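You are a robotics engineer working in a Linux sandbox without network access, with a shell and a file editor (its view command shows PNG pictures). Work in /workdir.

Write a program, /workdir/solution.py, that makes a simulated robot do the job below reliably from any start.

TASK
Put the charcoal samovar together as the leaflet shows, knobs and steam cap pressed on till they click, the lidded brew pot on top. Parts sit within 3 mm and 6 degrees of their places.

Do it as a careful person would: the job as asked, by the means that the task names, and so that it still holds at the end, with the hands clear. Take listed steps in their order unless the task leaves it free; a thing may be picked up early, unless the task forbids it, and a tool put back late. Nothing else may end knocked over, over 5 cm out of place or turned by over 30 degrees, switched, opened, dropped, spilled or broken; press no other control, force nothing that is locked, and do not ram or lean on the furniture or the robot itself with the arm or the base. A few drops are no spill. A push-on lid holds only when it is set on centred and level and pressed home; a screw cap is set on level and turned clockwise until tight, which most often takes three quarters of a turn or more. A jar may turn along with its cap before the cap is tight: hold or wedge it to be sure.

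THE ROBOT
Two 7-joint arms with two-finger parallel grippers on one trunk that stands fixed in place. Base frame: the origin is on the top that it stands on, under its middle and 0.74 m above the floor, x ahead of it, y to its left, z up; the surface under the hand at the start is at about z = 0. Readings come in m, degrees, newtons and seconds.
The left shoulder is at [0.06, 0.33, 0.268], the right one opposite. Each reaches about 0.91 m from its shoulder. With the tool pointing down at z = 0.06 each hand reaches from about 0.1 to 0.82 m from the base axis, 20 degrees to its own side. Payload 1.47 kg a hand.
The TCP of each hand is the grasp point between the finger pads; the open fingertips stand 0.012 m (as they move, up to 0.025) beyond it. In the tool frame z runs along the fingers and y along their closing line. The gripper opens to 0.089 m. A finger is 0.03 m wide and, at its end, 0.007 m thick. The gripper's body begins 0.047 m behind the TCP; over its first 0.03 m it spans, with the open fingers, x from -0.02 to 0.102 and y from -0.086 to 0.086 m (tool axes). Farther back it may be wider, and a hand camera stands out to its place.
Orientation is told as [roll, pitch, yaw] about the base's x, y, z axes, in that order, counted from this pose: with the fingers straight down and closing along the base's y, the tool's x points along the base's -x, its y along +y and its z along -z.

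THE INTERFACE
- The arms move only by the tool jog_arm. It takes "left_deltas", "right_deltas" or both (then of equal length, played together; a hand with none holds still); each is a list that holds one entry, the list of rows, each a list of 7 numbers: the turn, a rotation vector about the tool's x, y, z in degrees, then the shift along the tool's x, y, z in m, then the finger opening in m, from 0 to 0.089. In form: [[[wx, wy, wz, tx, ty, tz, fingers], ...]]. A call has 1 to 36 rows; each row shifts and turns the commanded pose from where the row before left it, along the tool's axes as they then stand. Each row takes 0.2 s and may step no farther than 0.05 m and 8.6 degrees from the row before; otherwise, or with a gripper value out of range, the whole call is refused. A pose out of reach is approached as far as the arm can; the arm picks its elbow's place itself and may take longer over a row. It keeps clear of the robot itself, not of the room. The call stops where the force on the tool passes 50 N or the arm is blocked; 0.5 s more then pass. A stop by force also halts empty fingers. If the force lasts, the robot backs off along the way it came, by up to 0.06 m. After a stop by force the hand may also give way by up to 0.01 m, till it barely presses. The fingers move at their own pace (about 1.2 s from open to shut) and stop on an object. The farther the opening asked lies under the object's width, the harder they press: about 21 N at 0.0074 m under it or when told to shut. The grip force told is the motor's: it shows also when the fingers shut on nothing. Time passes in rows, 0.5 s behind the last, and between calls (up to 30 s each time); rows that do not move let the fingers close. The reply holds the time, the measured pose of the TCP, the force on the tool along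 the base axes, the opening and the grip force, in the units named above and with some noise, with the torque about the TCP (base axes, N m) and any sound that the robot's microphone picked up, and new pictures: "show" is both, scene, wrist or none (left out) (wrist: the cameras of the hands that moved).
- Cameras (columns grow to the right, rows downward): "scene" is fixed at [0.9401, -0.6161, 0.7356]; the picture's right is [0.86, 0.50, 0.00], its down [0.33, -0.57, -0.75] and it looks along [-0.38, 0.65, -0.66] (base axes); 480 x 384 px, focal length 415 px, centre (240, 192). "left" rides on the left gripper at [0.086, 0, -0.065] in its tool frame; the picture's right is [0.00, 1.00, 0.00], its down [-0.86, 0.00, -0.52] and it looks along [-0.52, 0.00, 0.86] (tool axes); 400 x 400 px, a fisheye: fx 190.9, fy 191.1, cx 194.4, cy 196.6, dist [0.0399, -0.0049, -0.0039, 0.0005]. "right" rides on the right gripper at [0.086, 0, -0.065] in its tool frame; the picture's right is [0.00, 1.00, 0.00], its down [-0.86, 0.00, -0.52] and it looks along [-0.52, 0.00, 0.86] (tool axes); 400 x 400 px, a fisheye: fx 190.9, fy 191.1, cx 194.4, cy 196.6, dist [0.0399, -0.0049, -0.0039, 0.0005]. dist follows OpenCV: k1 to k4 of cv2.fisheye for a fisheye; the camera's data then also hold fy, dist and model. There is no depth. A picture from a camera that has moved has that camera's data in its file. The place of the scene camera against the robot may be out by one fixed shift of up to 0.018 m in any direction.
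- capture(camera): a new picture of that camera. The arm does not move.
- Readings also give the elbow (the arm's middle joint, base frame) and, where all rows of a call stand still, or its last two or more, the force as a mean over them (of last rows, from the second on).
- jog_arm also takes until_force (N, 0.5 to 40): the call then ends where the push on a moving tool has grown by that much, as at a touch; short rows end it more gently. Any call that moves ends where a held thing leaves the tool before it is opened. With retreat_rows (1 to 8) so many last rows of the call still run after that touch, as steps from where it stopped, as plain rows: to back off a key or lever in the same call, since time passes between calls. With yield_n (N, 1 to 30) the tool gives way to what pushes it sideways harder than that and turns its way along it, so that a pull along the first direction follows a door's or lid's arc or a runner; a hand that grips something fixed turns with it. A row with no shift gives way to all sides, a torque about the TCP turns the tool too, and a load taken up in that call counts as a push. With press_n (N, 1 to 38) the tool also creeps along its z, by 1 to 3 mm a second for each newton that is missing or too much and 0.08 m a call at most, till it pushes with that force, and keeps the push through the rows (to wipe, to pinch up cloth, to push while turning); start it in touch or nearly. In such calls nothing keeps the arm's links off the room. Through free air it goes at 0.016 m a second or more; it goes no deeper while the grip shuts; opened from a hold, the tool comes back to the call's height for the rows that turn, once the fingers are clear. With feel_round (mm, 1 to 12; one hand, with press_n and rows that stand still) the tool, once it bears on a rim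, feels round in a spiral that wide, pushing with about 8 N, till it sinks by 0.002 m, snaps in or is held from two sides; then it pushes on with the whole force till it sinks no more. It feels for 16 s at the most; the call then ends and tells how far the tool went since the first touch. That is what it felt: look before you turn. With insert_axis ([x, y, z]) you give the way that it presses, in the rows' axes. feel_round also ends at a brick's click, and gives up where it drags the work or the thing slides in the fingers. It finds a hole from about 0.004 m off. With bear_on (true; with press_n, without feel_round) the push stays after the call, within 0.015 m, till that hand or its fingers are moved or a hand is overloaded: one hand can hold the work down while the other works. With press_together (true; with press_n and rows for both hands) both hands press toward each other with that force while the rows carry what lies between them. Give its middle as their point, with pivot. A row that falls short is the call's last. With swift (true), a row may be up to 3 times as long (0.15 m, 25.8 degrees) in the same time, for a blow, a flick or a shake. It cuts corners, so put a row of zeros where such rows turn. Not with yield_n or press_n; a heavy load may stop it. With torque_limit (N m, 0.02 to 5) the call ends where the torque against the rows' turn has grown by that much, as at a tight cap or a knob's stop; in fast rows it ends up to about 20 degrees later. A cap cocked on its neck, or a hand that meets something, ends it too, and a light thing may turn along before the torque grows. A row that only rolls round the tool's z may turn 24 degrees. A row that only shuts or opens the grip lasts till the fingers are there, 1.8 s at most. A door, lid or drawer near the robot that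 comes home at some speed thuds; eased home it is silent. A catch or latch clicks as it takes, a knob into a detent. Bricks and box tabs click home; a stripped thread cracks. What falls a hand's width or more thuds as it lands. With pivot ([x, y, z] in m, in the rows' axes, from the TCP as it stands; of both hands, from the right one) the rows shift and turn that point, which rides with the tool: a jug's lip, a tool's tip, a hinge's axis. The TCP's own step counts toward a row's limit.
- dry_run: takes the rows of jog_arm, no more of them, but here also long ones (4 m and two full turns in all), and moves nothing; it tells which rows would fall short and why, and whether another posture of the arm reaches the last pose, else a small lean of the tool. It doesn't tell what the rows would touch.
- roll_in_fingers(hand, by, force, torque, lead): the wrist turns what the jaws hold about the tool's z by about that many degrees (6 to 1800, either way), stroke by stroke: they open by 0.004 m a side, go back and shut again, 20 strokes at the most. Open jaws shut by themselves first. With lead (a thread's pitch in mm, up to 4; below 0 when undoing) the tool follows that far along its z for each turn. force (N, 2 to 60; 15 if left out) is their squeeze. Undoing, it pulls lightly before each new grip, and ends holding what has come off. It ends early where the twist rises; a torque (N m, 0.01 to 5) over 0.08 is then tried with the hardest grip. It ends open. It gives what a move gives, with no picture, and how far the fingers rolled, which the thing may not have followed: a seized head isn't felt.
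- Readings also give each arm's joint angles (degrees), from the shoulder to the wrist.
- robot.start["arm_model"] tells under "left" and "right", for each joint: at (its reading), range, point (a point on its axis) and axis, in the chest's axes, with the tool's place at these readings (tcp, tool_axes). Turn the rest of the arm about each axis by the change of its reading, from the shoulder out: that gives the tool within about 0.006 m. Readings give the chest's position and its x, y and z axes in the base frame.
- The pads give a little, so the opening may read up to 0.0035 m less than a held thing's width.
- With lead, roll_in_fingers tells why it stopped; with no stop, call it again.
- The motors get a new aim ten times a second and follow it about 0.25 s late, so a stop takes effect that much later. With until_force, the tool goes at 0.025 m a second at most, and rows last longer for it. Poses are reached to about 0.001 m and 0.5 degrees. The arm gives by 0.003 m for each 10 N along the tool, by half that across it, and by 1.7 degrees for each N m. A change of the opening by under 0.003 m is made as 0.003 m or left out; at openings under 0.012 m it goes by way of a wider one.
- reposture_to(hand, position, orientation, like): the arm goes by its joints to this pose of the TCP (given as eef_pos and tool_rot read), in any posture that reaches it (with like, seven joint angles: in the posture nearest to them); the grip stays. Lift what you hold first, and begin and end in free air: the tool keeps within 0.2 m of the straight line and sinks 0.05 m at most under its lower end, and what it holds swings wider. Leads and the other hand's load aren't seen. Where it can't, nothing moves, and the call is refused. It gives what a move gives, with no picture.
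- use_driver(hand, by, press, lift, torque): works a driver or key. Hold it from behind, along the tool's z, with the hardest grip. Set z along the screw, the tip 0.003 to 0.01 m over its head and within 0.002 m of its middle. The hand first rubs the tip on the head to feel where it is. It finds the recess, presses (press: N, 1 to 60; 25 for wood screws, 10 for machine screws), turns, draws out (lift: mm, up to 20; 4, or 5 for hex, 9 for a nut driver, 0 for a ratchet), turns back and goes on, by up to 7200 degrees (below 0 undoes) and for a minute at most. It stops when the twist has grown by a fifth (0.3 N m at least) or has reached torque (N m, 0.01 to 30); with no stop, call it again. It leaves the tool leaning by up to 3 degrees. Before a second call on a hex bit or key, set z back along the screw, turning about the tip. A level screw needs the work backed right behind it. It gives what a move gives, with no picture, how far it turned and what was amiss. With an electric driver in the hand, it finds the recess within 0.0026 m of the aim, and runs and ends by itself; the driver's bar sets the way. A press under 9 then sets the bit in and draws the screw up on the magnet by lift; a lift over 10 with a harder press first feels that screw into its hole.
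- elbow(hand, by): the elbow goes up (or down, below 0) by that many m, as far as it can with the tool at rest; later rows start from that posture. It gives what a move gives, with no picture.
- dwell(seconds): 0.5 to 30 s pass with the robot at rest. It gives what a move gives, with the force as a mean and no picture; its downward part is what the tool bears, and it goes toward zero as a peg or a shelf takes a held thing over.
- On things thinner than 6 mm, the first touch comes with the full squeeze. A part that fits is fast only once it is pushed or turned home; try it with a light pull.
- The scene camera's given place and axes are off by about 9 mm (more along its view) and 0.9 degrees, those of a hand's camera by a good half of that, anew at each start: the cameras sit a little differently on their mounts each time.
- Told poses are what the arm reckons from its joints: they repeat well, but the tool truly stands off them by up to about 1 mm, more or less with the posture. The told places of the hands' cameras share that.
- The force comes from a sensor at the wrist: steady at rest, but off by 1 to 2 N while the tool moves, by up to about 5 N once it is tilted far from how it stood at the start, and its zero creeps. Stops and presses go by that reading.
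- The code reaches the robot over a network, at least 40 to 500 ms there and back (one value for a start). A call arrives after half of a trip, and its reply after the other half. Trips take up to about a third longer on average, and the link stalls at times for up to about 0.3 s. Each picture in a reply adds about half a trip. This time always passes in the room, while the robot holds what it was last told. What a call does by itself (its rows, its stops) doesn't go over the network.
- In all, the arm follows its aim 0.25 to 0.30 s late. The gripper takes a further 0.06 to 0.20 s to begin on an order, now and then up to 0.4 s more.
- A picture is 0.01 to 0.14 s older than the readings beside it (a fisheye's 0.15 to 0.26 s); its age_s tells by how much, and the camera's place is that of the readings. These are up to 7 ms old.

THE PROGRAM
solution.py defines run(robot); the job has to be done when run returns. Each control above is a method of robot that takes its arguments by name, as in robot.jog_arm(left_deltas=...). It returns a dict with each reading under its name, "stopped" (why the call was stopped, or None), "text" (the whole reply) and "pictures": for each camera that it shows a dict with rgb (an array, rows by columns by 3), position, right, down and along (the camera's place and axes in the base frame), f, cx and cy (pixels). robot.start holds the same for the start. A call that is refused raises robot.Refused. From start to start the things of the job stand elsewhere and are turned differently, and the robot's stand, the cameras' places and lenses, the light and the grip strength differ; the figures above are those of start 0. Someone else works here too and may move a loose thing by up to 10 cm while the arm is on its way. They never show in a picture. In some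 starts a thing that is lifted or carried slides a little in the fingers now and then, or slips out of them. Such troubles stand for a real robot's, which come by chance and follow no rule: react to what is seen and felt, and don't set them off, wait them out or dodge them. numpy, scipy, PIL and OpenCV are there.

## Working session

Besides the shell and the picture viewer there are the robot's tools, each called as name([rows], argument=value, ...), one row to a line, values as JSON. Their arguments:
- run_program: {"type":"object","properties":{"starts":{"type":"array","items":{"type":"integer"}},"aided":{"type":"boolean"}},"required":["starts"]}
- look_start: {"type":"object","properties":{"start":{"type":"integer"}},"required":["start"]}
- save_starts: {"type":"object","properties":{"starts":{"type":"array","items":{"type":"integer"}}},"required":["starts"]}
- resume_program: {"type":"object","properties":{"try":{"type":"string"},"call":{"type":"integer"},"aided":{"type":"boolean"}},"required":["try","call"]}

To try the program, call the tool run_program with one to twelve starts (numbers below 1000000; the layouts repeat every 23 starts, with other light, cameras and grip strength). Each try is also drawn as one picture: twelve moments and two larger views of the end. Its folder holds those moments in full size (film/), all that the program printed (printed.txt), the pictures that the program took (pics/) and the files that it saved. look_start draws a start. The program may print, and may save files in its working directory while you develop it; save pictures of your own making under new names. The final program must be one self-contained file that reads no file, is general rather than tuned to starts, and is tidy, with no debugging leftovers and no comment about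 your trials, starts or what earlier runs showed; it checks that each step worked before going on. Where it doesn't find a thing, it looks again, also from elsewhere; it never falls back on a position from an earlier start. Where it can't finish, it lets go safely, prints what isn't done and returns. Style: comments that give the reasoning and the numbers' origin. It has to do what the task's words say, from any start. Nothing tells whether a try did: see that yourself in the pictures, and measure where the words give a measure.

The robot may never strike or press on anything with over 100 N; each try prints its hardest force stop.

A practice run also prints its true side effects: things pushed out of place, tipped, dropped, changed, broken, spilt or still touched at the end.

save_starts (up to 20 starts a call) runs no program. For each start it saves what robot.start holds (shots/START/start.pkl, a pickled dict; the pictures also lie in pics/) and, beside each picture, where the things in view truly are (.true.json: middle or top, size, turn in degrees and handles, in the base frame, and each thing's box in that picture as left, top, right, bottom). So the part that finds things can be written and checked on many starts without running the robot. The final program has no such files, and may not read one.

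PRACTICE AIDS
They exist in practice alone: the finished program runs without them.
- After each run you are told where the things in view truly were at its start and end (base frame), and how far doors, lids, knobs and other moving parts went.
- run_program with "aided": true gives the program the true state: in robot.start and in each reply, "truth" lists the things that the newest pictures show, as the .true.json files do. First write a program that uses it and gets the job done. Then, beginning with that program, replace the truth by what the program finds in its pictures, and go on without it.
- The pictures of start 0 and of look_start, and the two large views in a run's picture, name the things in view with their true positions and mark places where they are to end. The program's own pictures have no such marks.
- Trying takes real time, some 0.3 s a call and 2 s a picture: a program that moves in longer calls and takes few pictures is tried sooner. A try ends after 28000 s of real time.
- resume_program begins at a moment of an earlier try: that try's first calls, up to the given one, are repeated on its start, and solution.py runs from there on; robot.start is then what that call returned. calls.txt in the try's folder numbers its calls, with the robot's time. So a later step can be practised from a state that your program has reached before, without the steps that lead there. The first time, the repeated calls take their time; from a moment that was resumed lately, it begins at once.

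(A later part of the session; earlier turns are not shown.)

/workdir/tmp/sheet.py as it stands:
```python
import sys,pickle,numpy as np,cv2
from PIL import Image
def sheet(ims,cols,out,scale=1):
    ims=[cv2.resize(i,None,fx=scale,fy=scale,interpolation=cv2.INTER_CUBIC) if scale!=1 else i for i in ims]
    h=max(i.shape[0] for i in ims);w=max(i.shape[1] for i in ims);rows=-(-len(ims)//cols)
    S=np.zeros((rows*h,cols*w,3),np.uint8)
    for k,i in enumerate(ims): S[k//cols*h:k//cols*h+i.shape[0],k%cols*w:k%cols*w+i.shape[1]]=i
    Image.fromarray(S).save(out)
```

View /workdir/tmp/a.png

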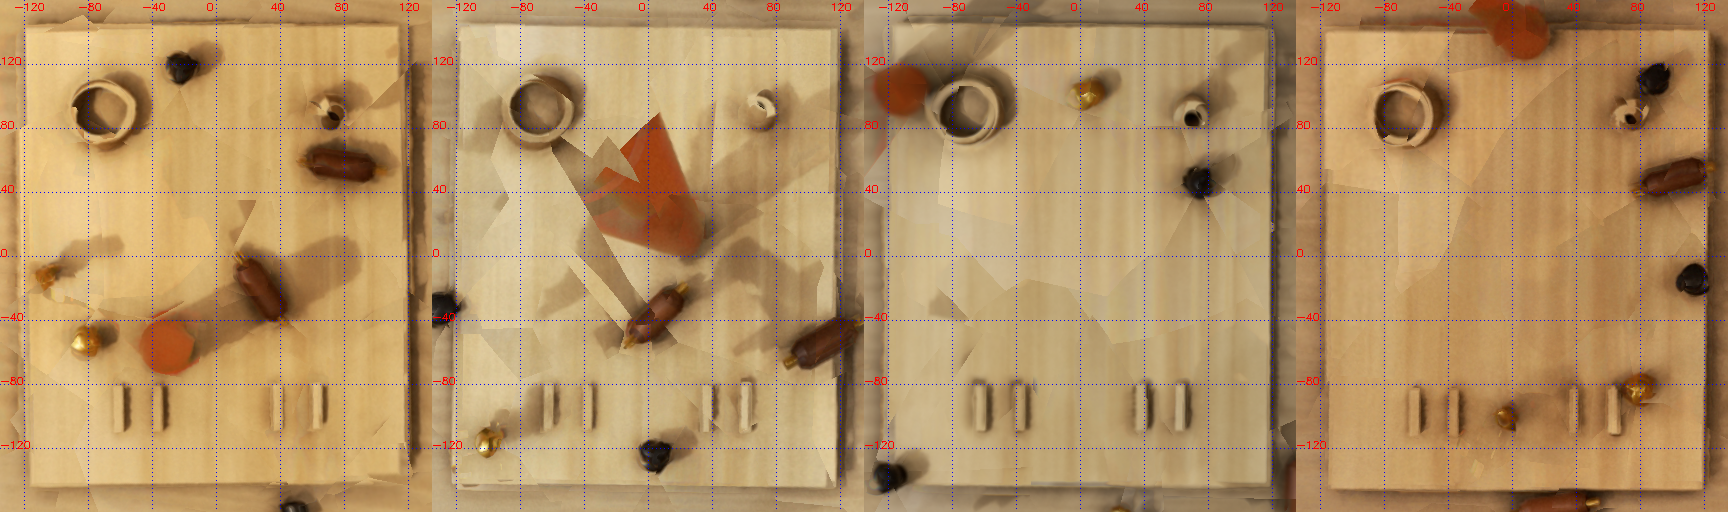

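View /workdir/tmp/b.png

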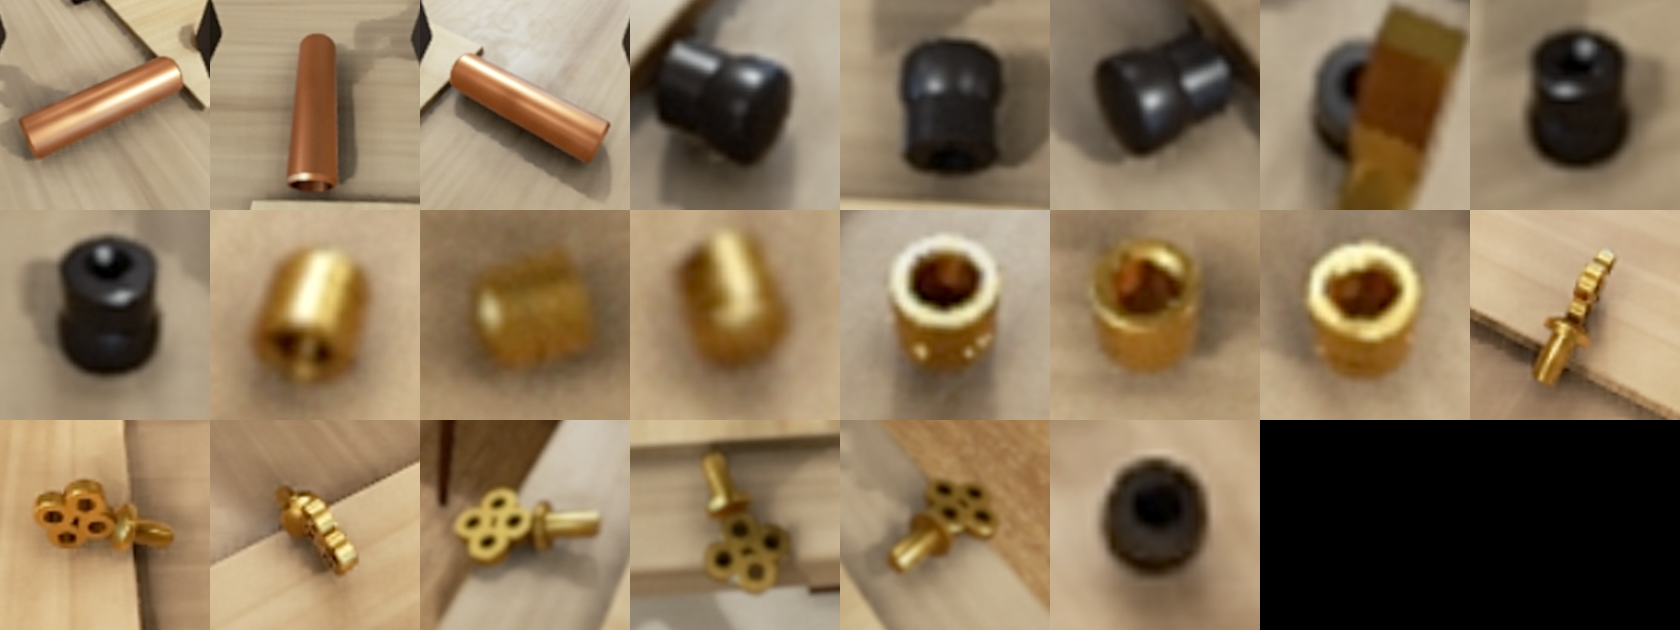

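```bash
cd /workdir; ls; ls src tmp; cat build.sh py
```

```text
__pycache__
build.sh
dev.py
dv.py
ex.py
mb.py
pics
py
runs
shots
sol.py
solution.py
src
start0
tmp
vis.py
src:
10_geometry.py
20_hand.py
50_arm.py

tmp:
M.pkl
a.png
aided_assembly.py
b.png
c1.py
c10.py
c2.py
c3.py
c4.py
c5.py
c6.py
c7.py
c8.py
c9.py
collect.py
ds.py
g008.pkl
g008b.pkl
list.py
m009.pkl
m_parts.py
m_sam.py
mounts.pkl
ortho.py
p1.py
p2.py
par.pkl
sam.pkl
sheet.py
v1.py
v2.py
v3.py
v4.py
v5.py
v6.py
v7.py
#!/bin/bash
cd /workdir; python3 - <<'P'
import glob
open('sol.py','w').write('\n\n'.join(open(f).read().rstrip('\n')+'\n' for f in sorted(glob.glob('src/*.py'))))
P
#!/bin/bash
cd /workdir; OMP_NUM_THREADS=1 OPENBLAS_NUM_THREADS=1 PYTHONPATH=/workdir:/workdir/tmp:$PYTHONPATH exec python3 "$@"
```

```bash
cd /workdir; cat src/10_geometry.py src/20_hand.py
```

```text
import cv2
import numpy as np
from scipy import ndimage
from scipy.spatial.transform import Rotation

MM = 0.001
X, Y, Z = np.eye(3)


# ---------------------------------------------------------------- geometry

def unit(v):
    return v / np.maximum(np.linalg.norm(v, axis=-1, keepdims=True), 1e-12)


def turn(vector):
    """Rotation matrix of a rotation vector in degrees."""
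    return cv2.Rodrigues(np.radians(np.asarray(vector, float)))[0]


def turn_of(matrix):
    """Rotation vector, in degrees, of a rotation matrix."""
    return Rotation.from_matrix(matrix).as_rotvec(degrees=True)


def angle(a, b):
    return np.degrees(np.arccos(np.clip(unit(a) @ unit(b), -1, 1)))


def heading(degrees):
    return turn(Z * degrees) @ X


def bearing(v):
    return np.degrees(np.arctan2(v[1], v[0]))


def swing(a, b):
    """The shortest rotation that takes direction a to direction b."""
    axis = np.cross(a, b)
    if np.linalg.norm(axis) < 1e-9:
        axis = np.cross(a, X if abs(a[0]) < 0.9 else Y)
    return turn(unit(axis) * angle(a, b))


class Pose:
    """A rigid placement: rotation R, then shift p."""

    def __init__(self, p=(0, 0, 0), R=np.eye(3)):
        self.p, self.R = np.array(p, float), np.array(R, float)

    def __matmul__(self, other):
        return Pose(self(other.p), self.R @ other.R)

    def __call__(self, points):
        return np.asarray(points, float) @ self.R.T + self.p

    @property
    def inv(self):
        return Pose(-self.p @ self.R, self.R.T)

    @property
    def axis(self):
        return self.R[:, 2]

    def shifted(self, by):
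        return Pose(self.p + by, self.R)

    def nudged(self, step):
        """Shifted by step[:3] and turned by step[3:] about its own origin, in the outer frame's axes."""
        return Pose(self.p + step[:3], turn(step[3:]) @ self.R)


class View:
    """One picture with the place of its camera, corrected by the camera's measured mounting error."""

    def __init__(self, picture, mount=Pose()):
        u, _, vt = np.linalg.svd(np.column_stack([picture[k] for k in ('right', 'down', 'along')]))
        self.told = Pose(picture['position'], u @ vt)
        self.pose = self.told @ mount
        self.rgb = picture['rgb']
        self.image = self.rgb.astype(np.float32)
        self.focal = np.array([picture['f'], picture.get('fy', picture['f'])])
        self.centre = np.array([picture['cx'], picture['cy']])
        self.dist = picture.get('dist')

    def stretch(self, theta):
        k, t = self.dist, theta * theta
        return 1 + t * (k[0] + t * (k[1] + t * (k[2] + t * k[3])))

    def project(self, points):
        q = (points - self.pose.p) @ self.pose.R
        r = np.maximum(np.hypot(q[..., 0], q[..., 1]), 1e-12)
        theta = np.arctan2(r, q[..., 2])
        return q[..., :2] * (theta * self.stretch(theta) / r)[..., None] * self.focal + self.centre

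    def rays(self, pixels):
        m = (pixels - self.centre) / self.focal
        theta = r = np.maximum(np.linalg.norm(m, axis=-1, keepdims=True), 1e-12)
        for _ in range(4):
            theta = r / self.stretch(theta)
        return np.concatenate([m * np.sin(theta) / r, np.cos(theta)], -1) @ self.pose.R.T

    def shows(self, pixels):
        """The lens lights a circle of some 210 px; its rim is dim and smeared."""
        inside = (pixels > 3).all(-1) & (pixels < np.array(self.rgb.shape[1::-1]) - 4).all(-1)
        return inside & (np.linalg.norm(pixels - self.centre, axis=-1) < 195)


def sample(image, pixels):
    """Bilinear values of an image at pixel positions of any array shape."""
    flat = pixels.reshape(-1, 2).astype(np.float32)
    grid = np.resize(flat, (len(flat) // 1024 + 1, 1024, 2)) if len(flat) else np.zeros((1, 1, 2), np.float32)
    values = cv2.remap(image, grid, None, cv2.INTER_LINEAR, borderMode=cv2.BORDER_REPLICATE)
    return values.reshape(-1, *image.shape[2:])[:len(flat)].reshape(pixels.shape[:-1] + image.shape[2:])


# ---------------------------------------------------------------- solid models

WOOD, BRASS, BLACK, BROWN, COPPER, WHITE, BLUE, TIN = range(8)


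class Lathe:
    """A solid of revolution. The profile is (radius, height) in mm, counterclockwise round the material;
    a third entry changes the material from that corner on."""

    def __init__(self, material, profile, at=(0, 0, 0), axis=Z):
        self.frame = Pose(np.array(at) * MM, swing(Z, unit(np.array(axis, float))))
        self.corners = np.array([c[:2] for c in profile]) * MM
        self.materials = []
        for corner in profile[:-1]:
            material = corner[2] if len(corner) > 2 else material
            self.materials.append(material)


class Prism:
    """A convex polygon (x, z in mm, counterclockwise) drawn out from y0 to y1, then turned by R."""

    def __init__(self, material, polygon, y0, y1, R=np.eye(3)):
        self.material = material
        self.ends = [np.array([(x, y, z) for x, z in polygon]) * MM @ R.T for y in (y0, y1)]
        along = unit(self.ends[1][0] - self.ends[0][0])
        sides = unit(np.cross(along, np.roll(self.ends[0], -1, 0) - self.ends[0]))
        sides *= np.sign(((self.ends[0] - self.ends[0].mean(0)) * sides).sum(1))[:, None]
        self.normals = np.vstack([sides, -along, along])
        self.offsets = (self.normals * np.vstack([self.ends[0], self.ends[0][0], self.ends[1][0]])).sum(1)


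def rod(material, radius, start, end):
    axis = np.subtract(end, start)
    length = np.linalg.norm(axis)
    return Lathe(material, [(0, 0), (radius, 0), (radius, length), (0, length)], start, axis)


def block(material, low, high):
    return Prism(material, [(low[0], low[2]), (high[0], low[2]), (high[0], high[2]), (low[0], high[2])],
                 low[1], high[1])


def spread(length, spacing, least=1):
    """Evenly spaced fractions of a line, none at its ends."""
    n = max(least, int(length / spacing + 0.37))
    return (np.arange(n) + 0.5) / n


class Shape:
    """A union of lathes and prisms that can tell its edges from a viewpoint and be hit by rays."""

    def __init__(self, pieces, spacing=1.5):
        self.pieces, self.spacing = pieces, spacing * MM
        self.prisms = [p for p in pieces if isinstance(p, Prism)]
        cones, rims = [], []
        for lathe in pieces:
            if isinstance(lathe, Lathe):
                self._add_lathe(lathe, cones, rims)
        for prism in self.prisms:
            self._add_prism(prism, rims)
        self.origins = np.array([c[0].p for c in cones]).reshape(-1, 3)
        self.frames = np.array([c[0].R for c in cones]).reshape(-1, 3, 3)
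        self.starts, self.ends, self.slopes = (np.array([c[k] for c in cones]).reshape(-1, 2) for k in (1, 2, 3))
        self.materials = np.array([c[4] for c in cones] + [p.material for p in self.prisms])
        self.rims = [np.concatenate(column) for column in zip(*rims)]
        runs = [spread(np.linalg.norm(c[2] - c[1]), self.spacing) for c in cones]
        self.limb_cone = np.repeat(np.arange(len(cones)), [len(r) for r in runs]).astype(int)
        self.limb_run = np.concatenate(runs + [[]])

    def _add_lathe(self, lathe, cones, rims):
        steps = unit(np.diff(lathe.corners, axis=0))
        slopes = np.column_stack([steps[:, 1], -steps[:, 0]])
        for k, material in enumerate(lathe.materials):
            cones.append((lathe.frame, lathe.corners[k], lathe.corners[k + 1], slopes[k], material))
            r, z = lathe.corners[k]
            if r > 0:
                phi = 2 * np.pi * spread(2 * np.pi * r, self.spacing, 12)
                out = np.column_stack([np.cos(phi), np.sin(phi), 0 * phi]) @ lathe.frame.R.T
                axis = lathe.frame.axis
                sharp = slopes[k] @ slopes[k - 1] < 0.8 or material != lathe.materials[k - 1]
                rims.append((lathe.frame.p + r * out + z * axis, np.cross(axis, out),
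                             *(s[0] * out + s[1] * axis for s in (slopes[k - 1], slopes[k])),
                             np.full(len(phi), sharp)))

    def _add_prism(self, prism, rims):
        n = len(prism.ends[0])
        for k in range(n):
            lines = [(prism.ends[0][k], prism.ends[1][k], (k - 1) % n)]
            lines += [(prism.ends[e][k], prism.ends[e][(k + 1) % n], n + e) for e in (0, 1)]
            for a, b, other in lines:
                run = spread(np.linalg.norm(b - a), self.spacing)[:, None]
                ones = np.ones_like(run)
                rims.append((a + run * (b - a), ones * unit(b - a), ones * prism.normals[k],
                             ones * prism.normals[other], np.full(len(run), True)))

    def edges(self, eye):
        """Points, tangents and validity of all creases and contours, hidden ones included."""
        points, tangents, first, second, sharp = self.rims
        front = [((eye - points) * normal).sum(1) > 0 for normal in (first, second)]
        found = [(points, tangents, (front[0] != front[1]) | (sharp & front[0]))]
        # On a cone the contour lies at the two azimuths where the normal is square to the line of sight.
        local = np.einsum('sij,si->sj', self.frames, eye - self.origins)
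        cosine = (((self.slopes * self.starts).sum(1) - self.slopes[:, 1] * local[:, 2])
                  / (self.slopes[:, 0] * np.hypot(local[:, 0], local[:, 1]) + 1e-12))
        c = self.limb_cone
        step = (self.ends - self.starts)[c]
        place = self.starts[c] + self.limb_run[:, None] * step
        for side in (-1, 1):
            phi = np.arctan2(local[:, 1], local[:, 0]) + side * np.arccos(np.clip(cosine, -1, 1))
            out = (self.frames[:, :, 0] * np.cos(phi)[:, None] + self.frames[:, :, 1] * np.sin(phi)[:, None])[c]
            axis = self.frames[c, :, 2]
            found.append((self.origins[c] + place[:, :1] * out + place[:, 1:] * axis,
                          unit(step[:, :1] * out + step[:, 1:] * axis), np.abs(cosine[c]) < 1))
        return [np.concatenate(column) for column in zip(*found)]

    def cast(self, eye, rays):
        """Distance to the first hit of each ray from the eye (inf for a miss), and the material there."""
        hits = []
        if len(self.origins):
            axes, off = self.frames[:, :, 2], eye - self.origins
            z0, dz = (off * axes).sum(1), rays @ axes.T
            a, b, c = 1 - dz * dz, rays @ off.T - z0 * dz, (off * off).sum(1) - z0 * z0
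            nr, nz = self.slopes.T
            rest = (self.slopes * self.starts).sum(1) - nz * z0
            qa, qb = nr * nr * a - (nz * dz) ** 2, nr * nr * b + rest * nz * dz
            root = np.sqrt(np.maximum(qb * qb - qa * (nr * nr * c - rest * rest), 0))
            t = (-qb + np.array([-1, 1])[:, None, None] * root) / np.where(np.abs(qa) < 1e-14, 1e-14, qa)
            dr = np.sqrt(np.maximum((a * t + 2 * b) * t + c, 0)) - self.starts[:, 0]
            dh = z0 + t * dz - self.starts[:, 1]
            run = nr * dh - nz * dr
            good = (t > 0) & (np.abs(nr * dr + nz * dh) < 1e-6) & (run >= 0)
            good &= run <= np.linalg.norm(self.ends - self.starts, axis=1)
            hits.append(np.where(good, t, np.inf).min(0))
        for prism in self.prisms:
            speed = rays @ prism.normals.T + 1e-15
            t = (prism.offsets - prism.normals @ eye) / speed
            enter, leave = np.where(speed < 0, t, 0).max(1), np.where(speed > 0, t, np.inf).min(1)
            hits.append(np.where((enter < leave) & (enter > 0), enter, np.inf)[:, None])
        hits = np.hstack(hits)
        distance = hits.min(1)
        return distance, np.where(np.isfinite(distance), self.materials[hits.argmin(1)], -1)
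# ---------------------------------------------------------------- the hand

WIDE = 0.089
LENS = Pose([0.086, 0, -0.065], turn(Y * -31.2) @ turn(Z * 90))  # the hand camera in the tool frame, as told


def tip_of(width):
    """How far the fingertips stand beyond the TCP; measured by touching the table at these openings."""
    return np.interp(width / MM, [0, 20, 30, 50, 70, 89], [24.2, 25, 24.8, 22.9, 18.8, 12.3]) * MM


def bar(start, end, half_thickness, half_depth, across):
    """A box (centre, axes, half sizes) that runs from start to end and is half_depth deep along across."""
    start, end = np.array(start, float), np.array(end, float)
    along = unit(end - start)
    return ((start + end) / 2, np.column_stack([along, across, np.cross(along, across)]),
            (np.linalg.norm(end - start) / 2, half_depth, half_thickness))


class Hand:
    """The gripper, its camera and the wrist as boxes in the tool frame; the first two are the finger pads.
    The sizes (mm) were read off pictures that one hand took of the other."""

    def __init__(self, width):
        gap, tip, swung = width / MM / 2, tip_of(width) / MM, (width / MM - 20) / 69
        knuckle = (55 + 24 * swung, -43 - 25 * swung)
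        boxes = [bar((0, s * (gap + 3.7), tip), (0, s * (gap + 3.7), tip - 42), 3.7, 15.3, X) for s in (-1, 1)]
        for s in (-1, 1):
            root = (0, s * (gap + 10), tip - 44)
            boxes += [bar((0, s * (gap + 10), tip - 8), (0, s * (gap + 10), tip - 48), 5, 9, X),
                      bar(root, (0, s * (knuckle[0] + 4), knuckle[1] - 2), 9, 8, X),
                      bar((0, s * knuckle[0], knuckle[1] + 6), (0, s * 45, -88), 9, 7, X),
                      bar(root, (0, s * 19, -70), 8, 14, X)]
        boxes += [bar((2, 0, -46), (2, 0, -90), 52, 27, X), bar((0, 0, -90), (0, 0, -155), 49, 36, X),
                  bar((-45, 0, -79), (-45, 0, -121), 17, 14, X), bar((85, 0, -67), (101, 0, -95), 16, 16, Y),
                  bar((34, 0, -123), (88, 0, -87), 7, 8, Y), bar((0, 8, -155), (0, 8, -180), 47, 39, X),
                  bar((0, 0, -180), (0, 0, -290), 42, 42, X)]
        self.centres, self.axes, self.halves = (np.array(column, float) for column in zip(*boxes))
        self.centres *= MM
        self.halves *= MM
        self.stacked = self.axes.transpose(1, 0, 2).reshape(3, -1)
        self.offsets = np.einsum('bi,bij->bj', self.centres, self.axes)
        signs = np.array([(x, y, z) for x in (-1, 1) for y in (-1, 1) for z in (-1, 1)])
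        self.corners = (self.centres[:, None] + np.einsum('bij,bkj->bki', self.axes, signs * self.halves[:, None])).reshape(-1, 3)

    def distance(self, points):
        """From each point to each box."""
        local = (points @ self.stacked).reshape(len(points), -1, 3) - self.offsets
        return np.sqrt((np.maximum(np.abs(local) - self.halves, 0) ** 2).sum(2))

    def cast(self, eye, rays, grow=0.0007):
        """Distance along each ray to the hand; the camera's own housing is left out for an eye at the lens."""
        start = (eye @ self.stacked).reshape(-1, 3) - self.offsets
        slow = 1 / ((rays @ self.stacked).reshape(len(rays), -1, 3) + 1e-15)
        middle, half = -start * slow, (self.halves + grow) * np.abs(slow)
        enter, leave = (middle - half).max(2), (middle + half).min(2)
        return np.where((enter < leave) & (enter > 0.025), enter, np.inf).min(1)
```

```bash
cd /workdir; cat src/50_arm.py; cat dv.py mb.py
```

```text
# ---------------------------------------------------------------- arms

DOWN = np.diag([-1.0, 1.0, -1.0])  # the tool's axes at roll = pitch = yaw = 0


def tool_turn(yaw, lean=(0, 0, 0)):
    """Tool axes: fingers down and turned by yaw, then tipped by the level rotation vector lean."""
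    return turn(lean) @ turn(Z * yaw) @ DOWN


def yaw_and_lean(R):
    tip = swing(-Z, R[:, 2])
    return bearing((tip.T @ R @ DOWN)[:, 0]), turn_of(tip)


class Chain:
    """Kinematics of one arm, from the joint axes that the robot tells."""

    def __init__(self, model, chest):
        self.at = np.array(model['at'])
        self.points = chest(model['point'])
        self.axes = unit(np.array(model['axis'])) @ chest.R.T
        u, _, vt = np.linalg.svd(np.array(model['tool_axes']).T)
        self.tool = chest @ Pose(model['tcp'], u @ vt)
        self.shoulder = self.points[0]
        self.side = np.sign(self.shoulder[1])

    def forward(self, joints):
        """The tool's pose, and a point and the direction of each joint axis."""
        R, p, points, axes = np.eye(3), np.zeros(3), [], []
        for point, axis, change in zip(self.points, self.axes, joints - self.at):
            points.append(R @ point + p)
            axes.append(R @ axis)
            R = R @ turn(axis * change)
            p = points[-1] - R @ point
        return Pose(p, R) @ self.tool, np.array(points), np.array(axes)

    def wind(self, pose):
        """The tool's yaw against the arm's own heading: 180 in the middle of the last joint's range."""
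        wrist = pose.p - 0.25 * pose.axis - self.shoulder
        return (yaw_and_lean(pose.R)[0] - bearing(wrist)) % 360

    def solve(self, pose):
        """Joint angles for the pose with the elbow straight up (third joint at 0), or None."""
        wrist = pose.p - 0.25 * pose.axis - self.shoulder
        joints = np.array([-self.side * bearing(wrist), 20, 0, 100, 0, 60, self.side * (self.wind(pose) - 180)])
        used = [0, 1, 3, 4, 5, 6]
        for _ in range(25):
            tool, points, axes = self.forward(joints)
            error = np.concatenate([pose.p - tool.p, 0.3 * cv2.Rodrigues(pose.R @ tool.R.T)[0].ravel()])
            if np.linalg.norm(error) < 0.0005:
                return joints
            slope = np.hstack([np.cross(axes, tool.p - points), 0.3 * axes])[used]
            step = np.degrees(np.linalg.solve(slope @ slope.T + 2e-5 * np.eye(6), slope @ error))
            joints[used] += step * min(1, 25 / np.abs(step).max())
        return None

    def strain(self, pose):
        """0 for an easy posture, growing towards the limits, inf beyond them. The limits keep off the
        stretched elbow, the straight wrist (where the arm flips) and the ends of the joints' ranges."""
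        joints = self.solve(pose)
        if joints is None:
            return np.inf, None
        margins = np.array([joints[3] - 32, 172 - joints[3], joints[5] - 14, 150 - joints[5],
                            110 - abs(joints[4]), 168 - abs(joints[6])])
        if margins.min() < 0:
            return np.inf, None
        return float((np.maximum(1 - margins / 25, 0) ** 2).sum()), joints


class Arm:
    """One hand: its readings, its commanded pose and the moves that it can make."""

    def __init__(self, link, name):
        self.link, self.name = link, name
        start = link.reading
        self.chain = Chain(start['arm_model'][name], Pose(start['chest position'], np.array(start['chest axes']).T))
        self.aim = self.pose
        self.opening = WIDE
        self.mount = Pose()

    def read(self, key):
        return np.array(self.link.reading[f'{self.name}_{key}'])

    @property
    def pose(self):
        return Pose(self.read('eef_pos'), Rotation.from_euler('xyz', self.read('tool_rot'), degrees=True).as_matrix() @ DOWN)

    @property
    def width(self):
        return float(self.read('grip_width'))

    def rows(self, poses, step, turn_step):
        """Rows that lead from the commanded pose through the given ones."""
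        rows, here = [], self.aim
        for goal in poses:
            twist, shift = turn_of(here.R.T @ goal.R), goal.p - here.p
            n = int(max(1, np.ceil(np.linalg.norm(shift) / step), np.ceil(np.linalg.norm(twist) / turn_step)))
            for k in range(n):
                rows.append([*(twist / n), *(shift / n @ here.R @ turn(twist * k / n)), self.opening])
            here = goal
        return np.array(rows).tolist()

    def follow(self, poses, step=0.04, turn_step=8.0, rest=0, **options):
        """Go through the poses and rest for some rows. Tells why the arm stopped early, or None."""
        rows = self.rows(poses, step, turn_step) + [[0.0] * 6 + [self.opening]] * rest
        stopped = None
        while rows and not stopped:
            stopped = self.link.call('jog_arm', **{f'{self.name}_deltas': [rows[:36]]}, **options)['stopped']
            rows = rows[36:]
        # The robot keeps its commanded pose from call to call, unless something cut the call short or
        # moved the tool by feel.
        now = self.pose
        missed = np.linalg.norm(now.p - poses[-1].p) > 0.004 or np.linalg.norm(turn_of(now.R.T @ poses[-1].R)) > 2
        self.aim = now if stopped or missed or 'press_n' in options else poses[-1]
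        return stopped

    def path(self, start, goal, height):
        """Up to the height, across and down. The yaw goes the way that keeps the last joint in range."""
        ends = []
        for pose in (start, goal):
            yaw, lean = yaw_and_lean(pose.R)
            wrist = pose.p - 0.25 * pose.axis - self.chain.shoulder
            ends.append(np.array([*pose.p[:2], max(height, pose.p[2]), bearing(wrist) + self.chain.wind(pose), *lean]))
        change = ends[1] - ends[0]
        n = int(np.ceil(max(np.linalg.norm(change[:3]) / 0.04, (abs(change[3]) + np.linalg.norm(change[4:])) / 8, 1)))
        states = [ends[0] + change * k / n for k in range(n + 1)]
        return [Pose(s[:3], tool_turn(s[3], s[4:])) for s in states] + [goal]

    def look(self):
        view = View(self.link.robot.capture(camera=self.name)['pictures'][self.name], self.mount)
        return view


class Link:
    """The robot and its newest readings."""

    def __init__(self, robot):
        self.robot, self.reading = robot, robot.start

    def call(self, tool, **arguments):
        self.reading = getattr(self.robot, tool)(**arguments)
        return self.reading
"""dev helpers on top of sol.py"""
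import os; os.environ['OPENBLAS_NUM_THREADS']='1'; os.environ['OMP_NUM_THREADS']='1'
import sys,pickle,json; sys.path.insert(0,'/workdir'); sys.path.insert(0,'/workdir/tmp')
from sol import *
from sheet import sheet
np.set_printoptions(precision=2,suppress=True,linewidth=160)
def shots(run,name='shots.pkl'):
    import glob
    run=glob.glob(f'/workdir/runs/{run}*')[0]
    return pickle.load(open(f'{run}/{name}','rb'))
def crop(v,P,half,n=400,gamma=.75,up=Z):
    z=np.asarray(P)-v.pose.p; D=np.linalg.norm(z); z=z/D
    x=unit(np.cross(z,up)); y=np.cross(z,x)
    g=(np.arange(n)-(n-1)/2)*2*half/n
    Q=np.asarray(P)+g[None,:,None]*x+g[:,None,None]*y
    uv=v.project(Q).astype(np.float32)
    im=cv2.remap(v.rgb,uv,None,cv2.INTER_CUBIC); im=(255*(im/255.)**gamma).astype(np.uint8)
    def to(Xp):
        q=np.asarray(Xp)-v.pose.p; return np.stack([q@x,q@y],-1)/(q@z)[...,None]*D*n/(2*half)+(n-1)/2
    return im,to
def vis_edges(shape,pose,v):
    eye=pose.inv(v.pose.p); P,T,ok=shape.edges(eye); idx=np.nonzero(ok)[0]
    d=np.linalg.norm(P[idx]-eye,axis=1); t,_=shape.cast(eye,(P[idx]-eye)/d[:,None])
    return pose(P[idx[t>d-3e-4]])
def dots(im,uv,col=(0,255,255),r=0):
    for u,w in uv:
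        if abs(u)<1e4 and abs(w)<1e4: cv2.circle(im,(int(round(u)),int(round(w))),r,col,-1)
def overlay(v,shape,pose,half,n=400,centre=None,r=0,up=Z):
    im,to=crop(v,pose.p if centre is None else pose(centre),half,n,up=up); dots(im,to(vis_edges(shape,pose,v)),r=r); return im
def mount6(m): return Pose(m[:3],turn(m[3:]))
def gn(fun,x,steps,prior,scales,x0=None):
    x=np.array(x,float); x0=np.zeros_like(x) if x0 is None else x0; prior=np.asarray(prior,float)
    for sc in scales:
        r=fun(x); Jm=np.stack([(fun(x+e)-r)/h for e,h in zip(np.diag(steps),steps)],1)
        dx=np.zeros_like(x)
        for _ in range(5):
            w=1/(1+((r+Jm@dx)/sc)**2)**2/sc**2
            H=Jm.T@(Jm*w[:,None])+np.diag(1/prior**2)
            dx=-np.linalg.solve(H,Jm.T@(w*r)+(x-x0)/prior**2)
        x=x+dx
    return x,np.sqrt(np.diag(np.linalg.inv(H)))
"""dev: model building by edge fits with free shape parameters"""
from dv import *
def find_edges(shape,pose,v,reach,hiders=(),inner=True,minc=10):
    eye=pose.inv(v.pose.p); P,T,ok=shape.edges(eye); idx=np.nonzero(ok)[0]
    d=np.linalg.norm(P[idx]-eye,axis=1); t,_=shape.cast(eye,(P[idx]-eye)/d[:,None]); idx=idx[t>d-3e-4]
    W=pose(P[idx]); uv=v.project(W); al=v.project(pose(P[idx]+1e-4*T[idx]))-uv
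    L=np.linalg.norm(al,axis=1)/1e-4*shape.spacing; al=unit(al); n=al[:,::-1]*[1,-1]
    keep=v.shows(uv)&(L>0.25)
    rays=[v.rays(uv+s*1.5*n) for s in(-1,1)]; d=np.linalg.norm(W-v.pose.p,axis=1)
    for sh,po in hiders:
        for r in rays: keep&=sh.cast(po.inv(v.pose.p),r@po.R)[0]>d
    (ta,ma),(tb,mb_)=[shape.cast(eye,r@pose.R) for r in rays]
    if not inner: keep&=ma!=mb_
    idx,uv,al,n,L,ma,mb_=idx[keep],uv[keep],al[keep],n[keep],L[keep],ma[keep],mb_[keep]
    s=np.arange(-reach-1.5,reach+1.51,0.5)
    prof=sum(sample(v.image,uv[:,None]+s[None,:,None]*n[:,None]+k*al[:,None]) for k in(-1,0,1))/3
    g=np.linalg.norm(prof[:,3:]-prof[:,:-3],axis=2); sc=(s[3:]+s[:-3])/2
    peak=(g[:,1:-1]>=g[:,:-2])&(g[:,1:-1]>g[:,2:])
    k=(g[:,1:-1]*peak*np.exp(-.5*(sc[1:-1]/reach*1.3)**2)).argmax(1); i=np.arange(len(k))
    a,b,c=g[i,k],g[i,k+1],g[i,k+2]
    off=sc[k+1]+.25*(a-c)/np.minimum(a-2*b+c,-1e-6)
    good=peak[i,k]&(b>minc)
    w=np.sqrt(np.minimum(L,1.5)/1.5)*np.minimum(b/35,1)*np.where(ma!=mb_,1,.5)
    return idx[good],(uv+off[:,None]*n)[good],n[good],w[good]
def tool_of(l,h):
    return Pose(l[h+'_eef_pos'],Rotation.from_euler('xyz',l[h+'_tool_rot'],degrees=True).as_matrix()@np.diag([-1.,1,-1]))
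def rough_hand(op=89):
    o=op/2
    return Shape([block(BLACK,(-17,o-2,-50),(17,o+13,15 if op>80 else 27)),block(BLACK,(-17,-o-13,-50),(17,-o+2,15 if op>80 else 27)),block(WHITE,(-22,-90,-120),(23,90,-44))],50)
def setcam(v,m):
    if not hasattr(v,'f0'): v.f0=v.focal.copy(); v.c0=v.centre.copy()
    v.pose=v.told@mount6(m[:6]); v.focal=v.f0*(1+m[6]/100); v.centre=v.c0+m[7:9]
def solve(make,par,free,groups,reaches,inner=True,verbose=True,viewsd=(.0003,.06),minc=10):
    """groups: list of dict(pose,sd(6),views=[(View,hiders,mountkey)]); mounts in MOUNTS[key]=[m9,sd9]"""
    for k in MOUNTS:
        if len(MOUNTS[k][0])==6: MOUNTS[k][0]=np.r_[MOUNTS[k][0],0,0,0]
        if len(MOUNTS[k][1])==6: MOUNTS[k][1]=np.r_[MOUNTS[k][1],1e-7,1e-7,1e-7]
    for reach in reaches:
        shape=make(par); names=list(free)
        keys=sorted({k for g in groups for v,h,k in g['views']})
        nv=sum(len(g['views']) for g in groups)
        o1=len(names); o2=o1+6*len(groups); o3=o2+9*len(keys); N=o3+6*nv
        alt=[make({**par,nm:par[nm]+1e-3}) for nm in names]
        B=[];iv=0;x0=np.zeros(N);sd=np.ones(N);sd[:o1]=[free[nm] for nm in names]
        for gi,g in enumerate(groups):
            sd[o1+6*gi:o1+6*gi+6]=g['sd']
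            for v,hid,key in g['views']:
                if not hasattr(v,'own'): v.own=np.zeros(6)
                m=MOUNTS[key][0]+np.r_[v.own,0,0,0]; setcam(v,m); pose=g['pose']
                idx,uv,n,w=find_edges(shape,pose,v,reach,hid,inner,minc)
                eye=pose.inv(v.pose.p); P=shape.edges(eye)[0][idx]
                f=lambda W:((v.project(W)-uv)*n).sum(1)
                r=f(pose(P)); J=np.zeros((len(r),o1+21))
                for k,a in enumerate(alt):
                    Q=a.edges(eye)[0]
                    if len(Q)==len(shape.edges(eye)[0]) if k<0 else len(a.rims[0])==len(shape.rims[0]) and len(a.limb_run)==len(shape.limb_run): J[:,k]=(f(pose(Q[idx]))-r)/1e-3
                for k in range(9):
                    e=np.zeros(9); e[k]=1e-6 if k<3 else 1e-4
                    if k<6: J[:,o1+k]=(f(pose.nudged(e[:6])(P))-r)/e[k]
                    setcam(v,m+e); J[:,o1+6+k]=(f(pose(P))-r)/e[k]; setcam(v,m)
                J[:,o1+15:]=J[:,o1+6:o1+12]; ki=o2+9*keys.index(key)
                sd[ki:ki+9]=MOUNTS[key][1]; sd[o3+6*iv:][:6]=np.repeat(viewsd,3); x0[o3+6*iv:][:6]=-v.own
                B.append((np.r_[:o1,o1+6*gi:o1+6*gi+6,ki:ki+9,o3+6*iv:o3+6*iv+6],J,r,w**2));iv+=1
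        sc=max(.5,reach/3);dx=np.zeros(N)
        for _ in range(6):
            H=np.diag(1/sd**2); b=-x0/sd**2
            for c,J,r,w0 in B:
                w=w0/(1+((r+J@dx[c])/sc)**2)**2/sc**2/4
                H[np.ix_(c,c)]+=J.T@(J*w[:,None]); b[c]+=J.T@(w*r)
            dx=-np.linalg.solve(H,b)
        err=np.sqrt(np.diag(np.linalg.inv(H)))
        for k,nm in enumerate(names): par[nm]+=dx[k]
        iv=0
        for gi,g in enumerate(groups):
            g['pose']=g['pose'].nudged(dx[o1+6*gi:o1+6*gi+6])
            for v,h,k in g['views']: v.own+=dx[o3+6*iv:][:6]; iv+=1
        for k,key in enumerate(keys): MOUNTS[key][0]=MOUNTS[key][0]+dx[o2+9*k:][:9]
        for g in groups:
            for v,h,k in g['views']: setcam(v,MOUNTS[k][0]+np.r_[v.own,0,0,0])
    if verbose:
        res=np.concatenate([r+J@dx[c] for c,J,r,w in B]); U=[1e3,1e3,1e3,1,1,1,1,1,1]
        print('med',np.median(abs(res)).round(3),len(res),' '.join(f'{nm}={par[nm]:.2f}({err[k]:.2f})' for k,nm in enumerate(names)))
        for k,key in enumerate(keys):
            if max(MOUNTS[key][1])>1e-5: print(key,MOUNTS[key][0]*U,err[o2+9*k:][:9]*U)
        for g in groups: print('pose',g['pose'].p*1e3,turn_of(g['pose'].R),'tilt',angle(g['pose'].axis,Z).round(1))
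    return make(par)
MOUNTS={}
class D(dict):
    __getattr__=dict.__getitem__
```

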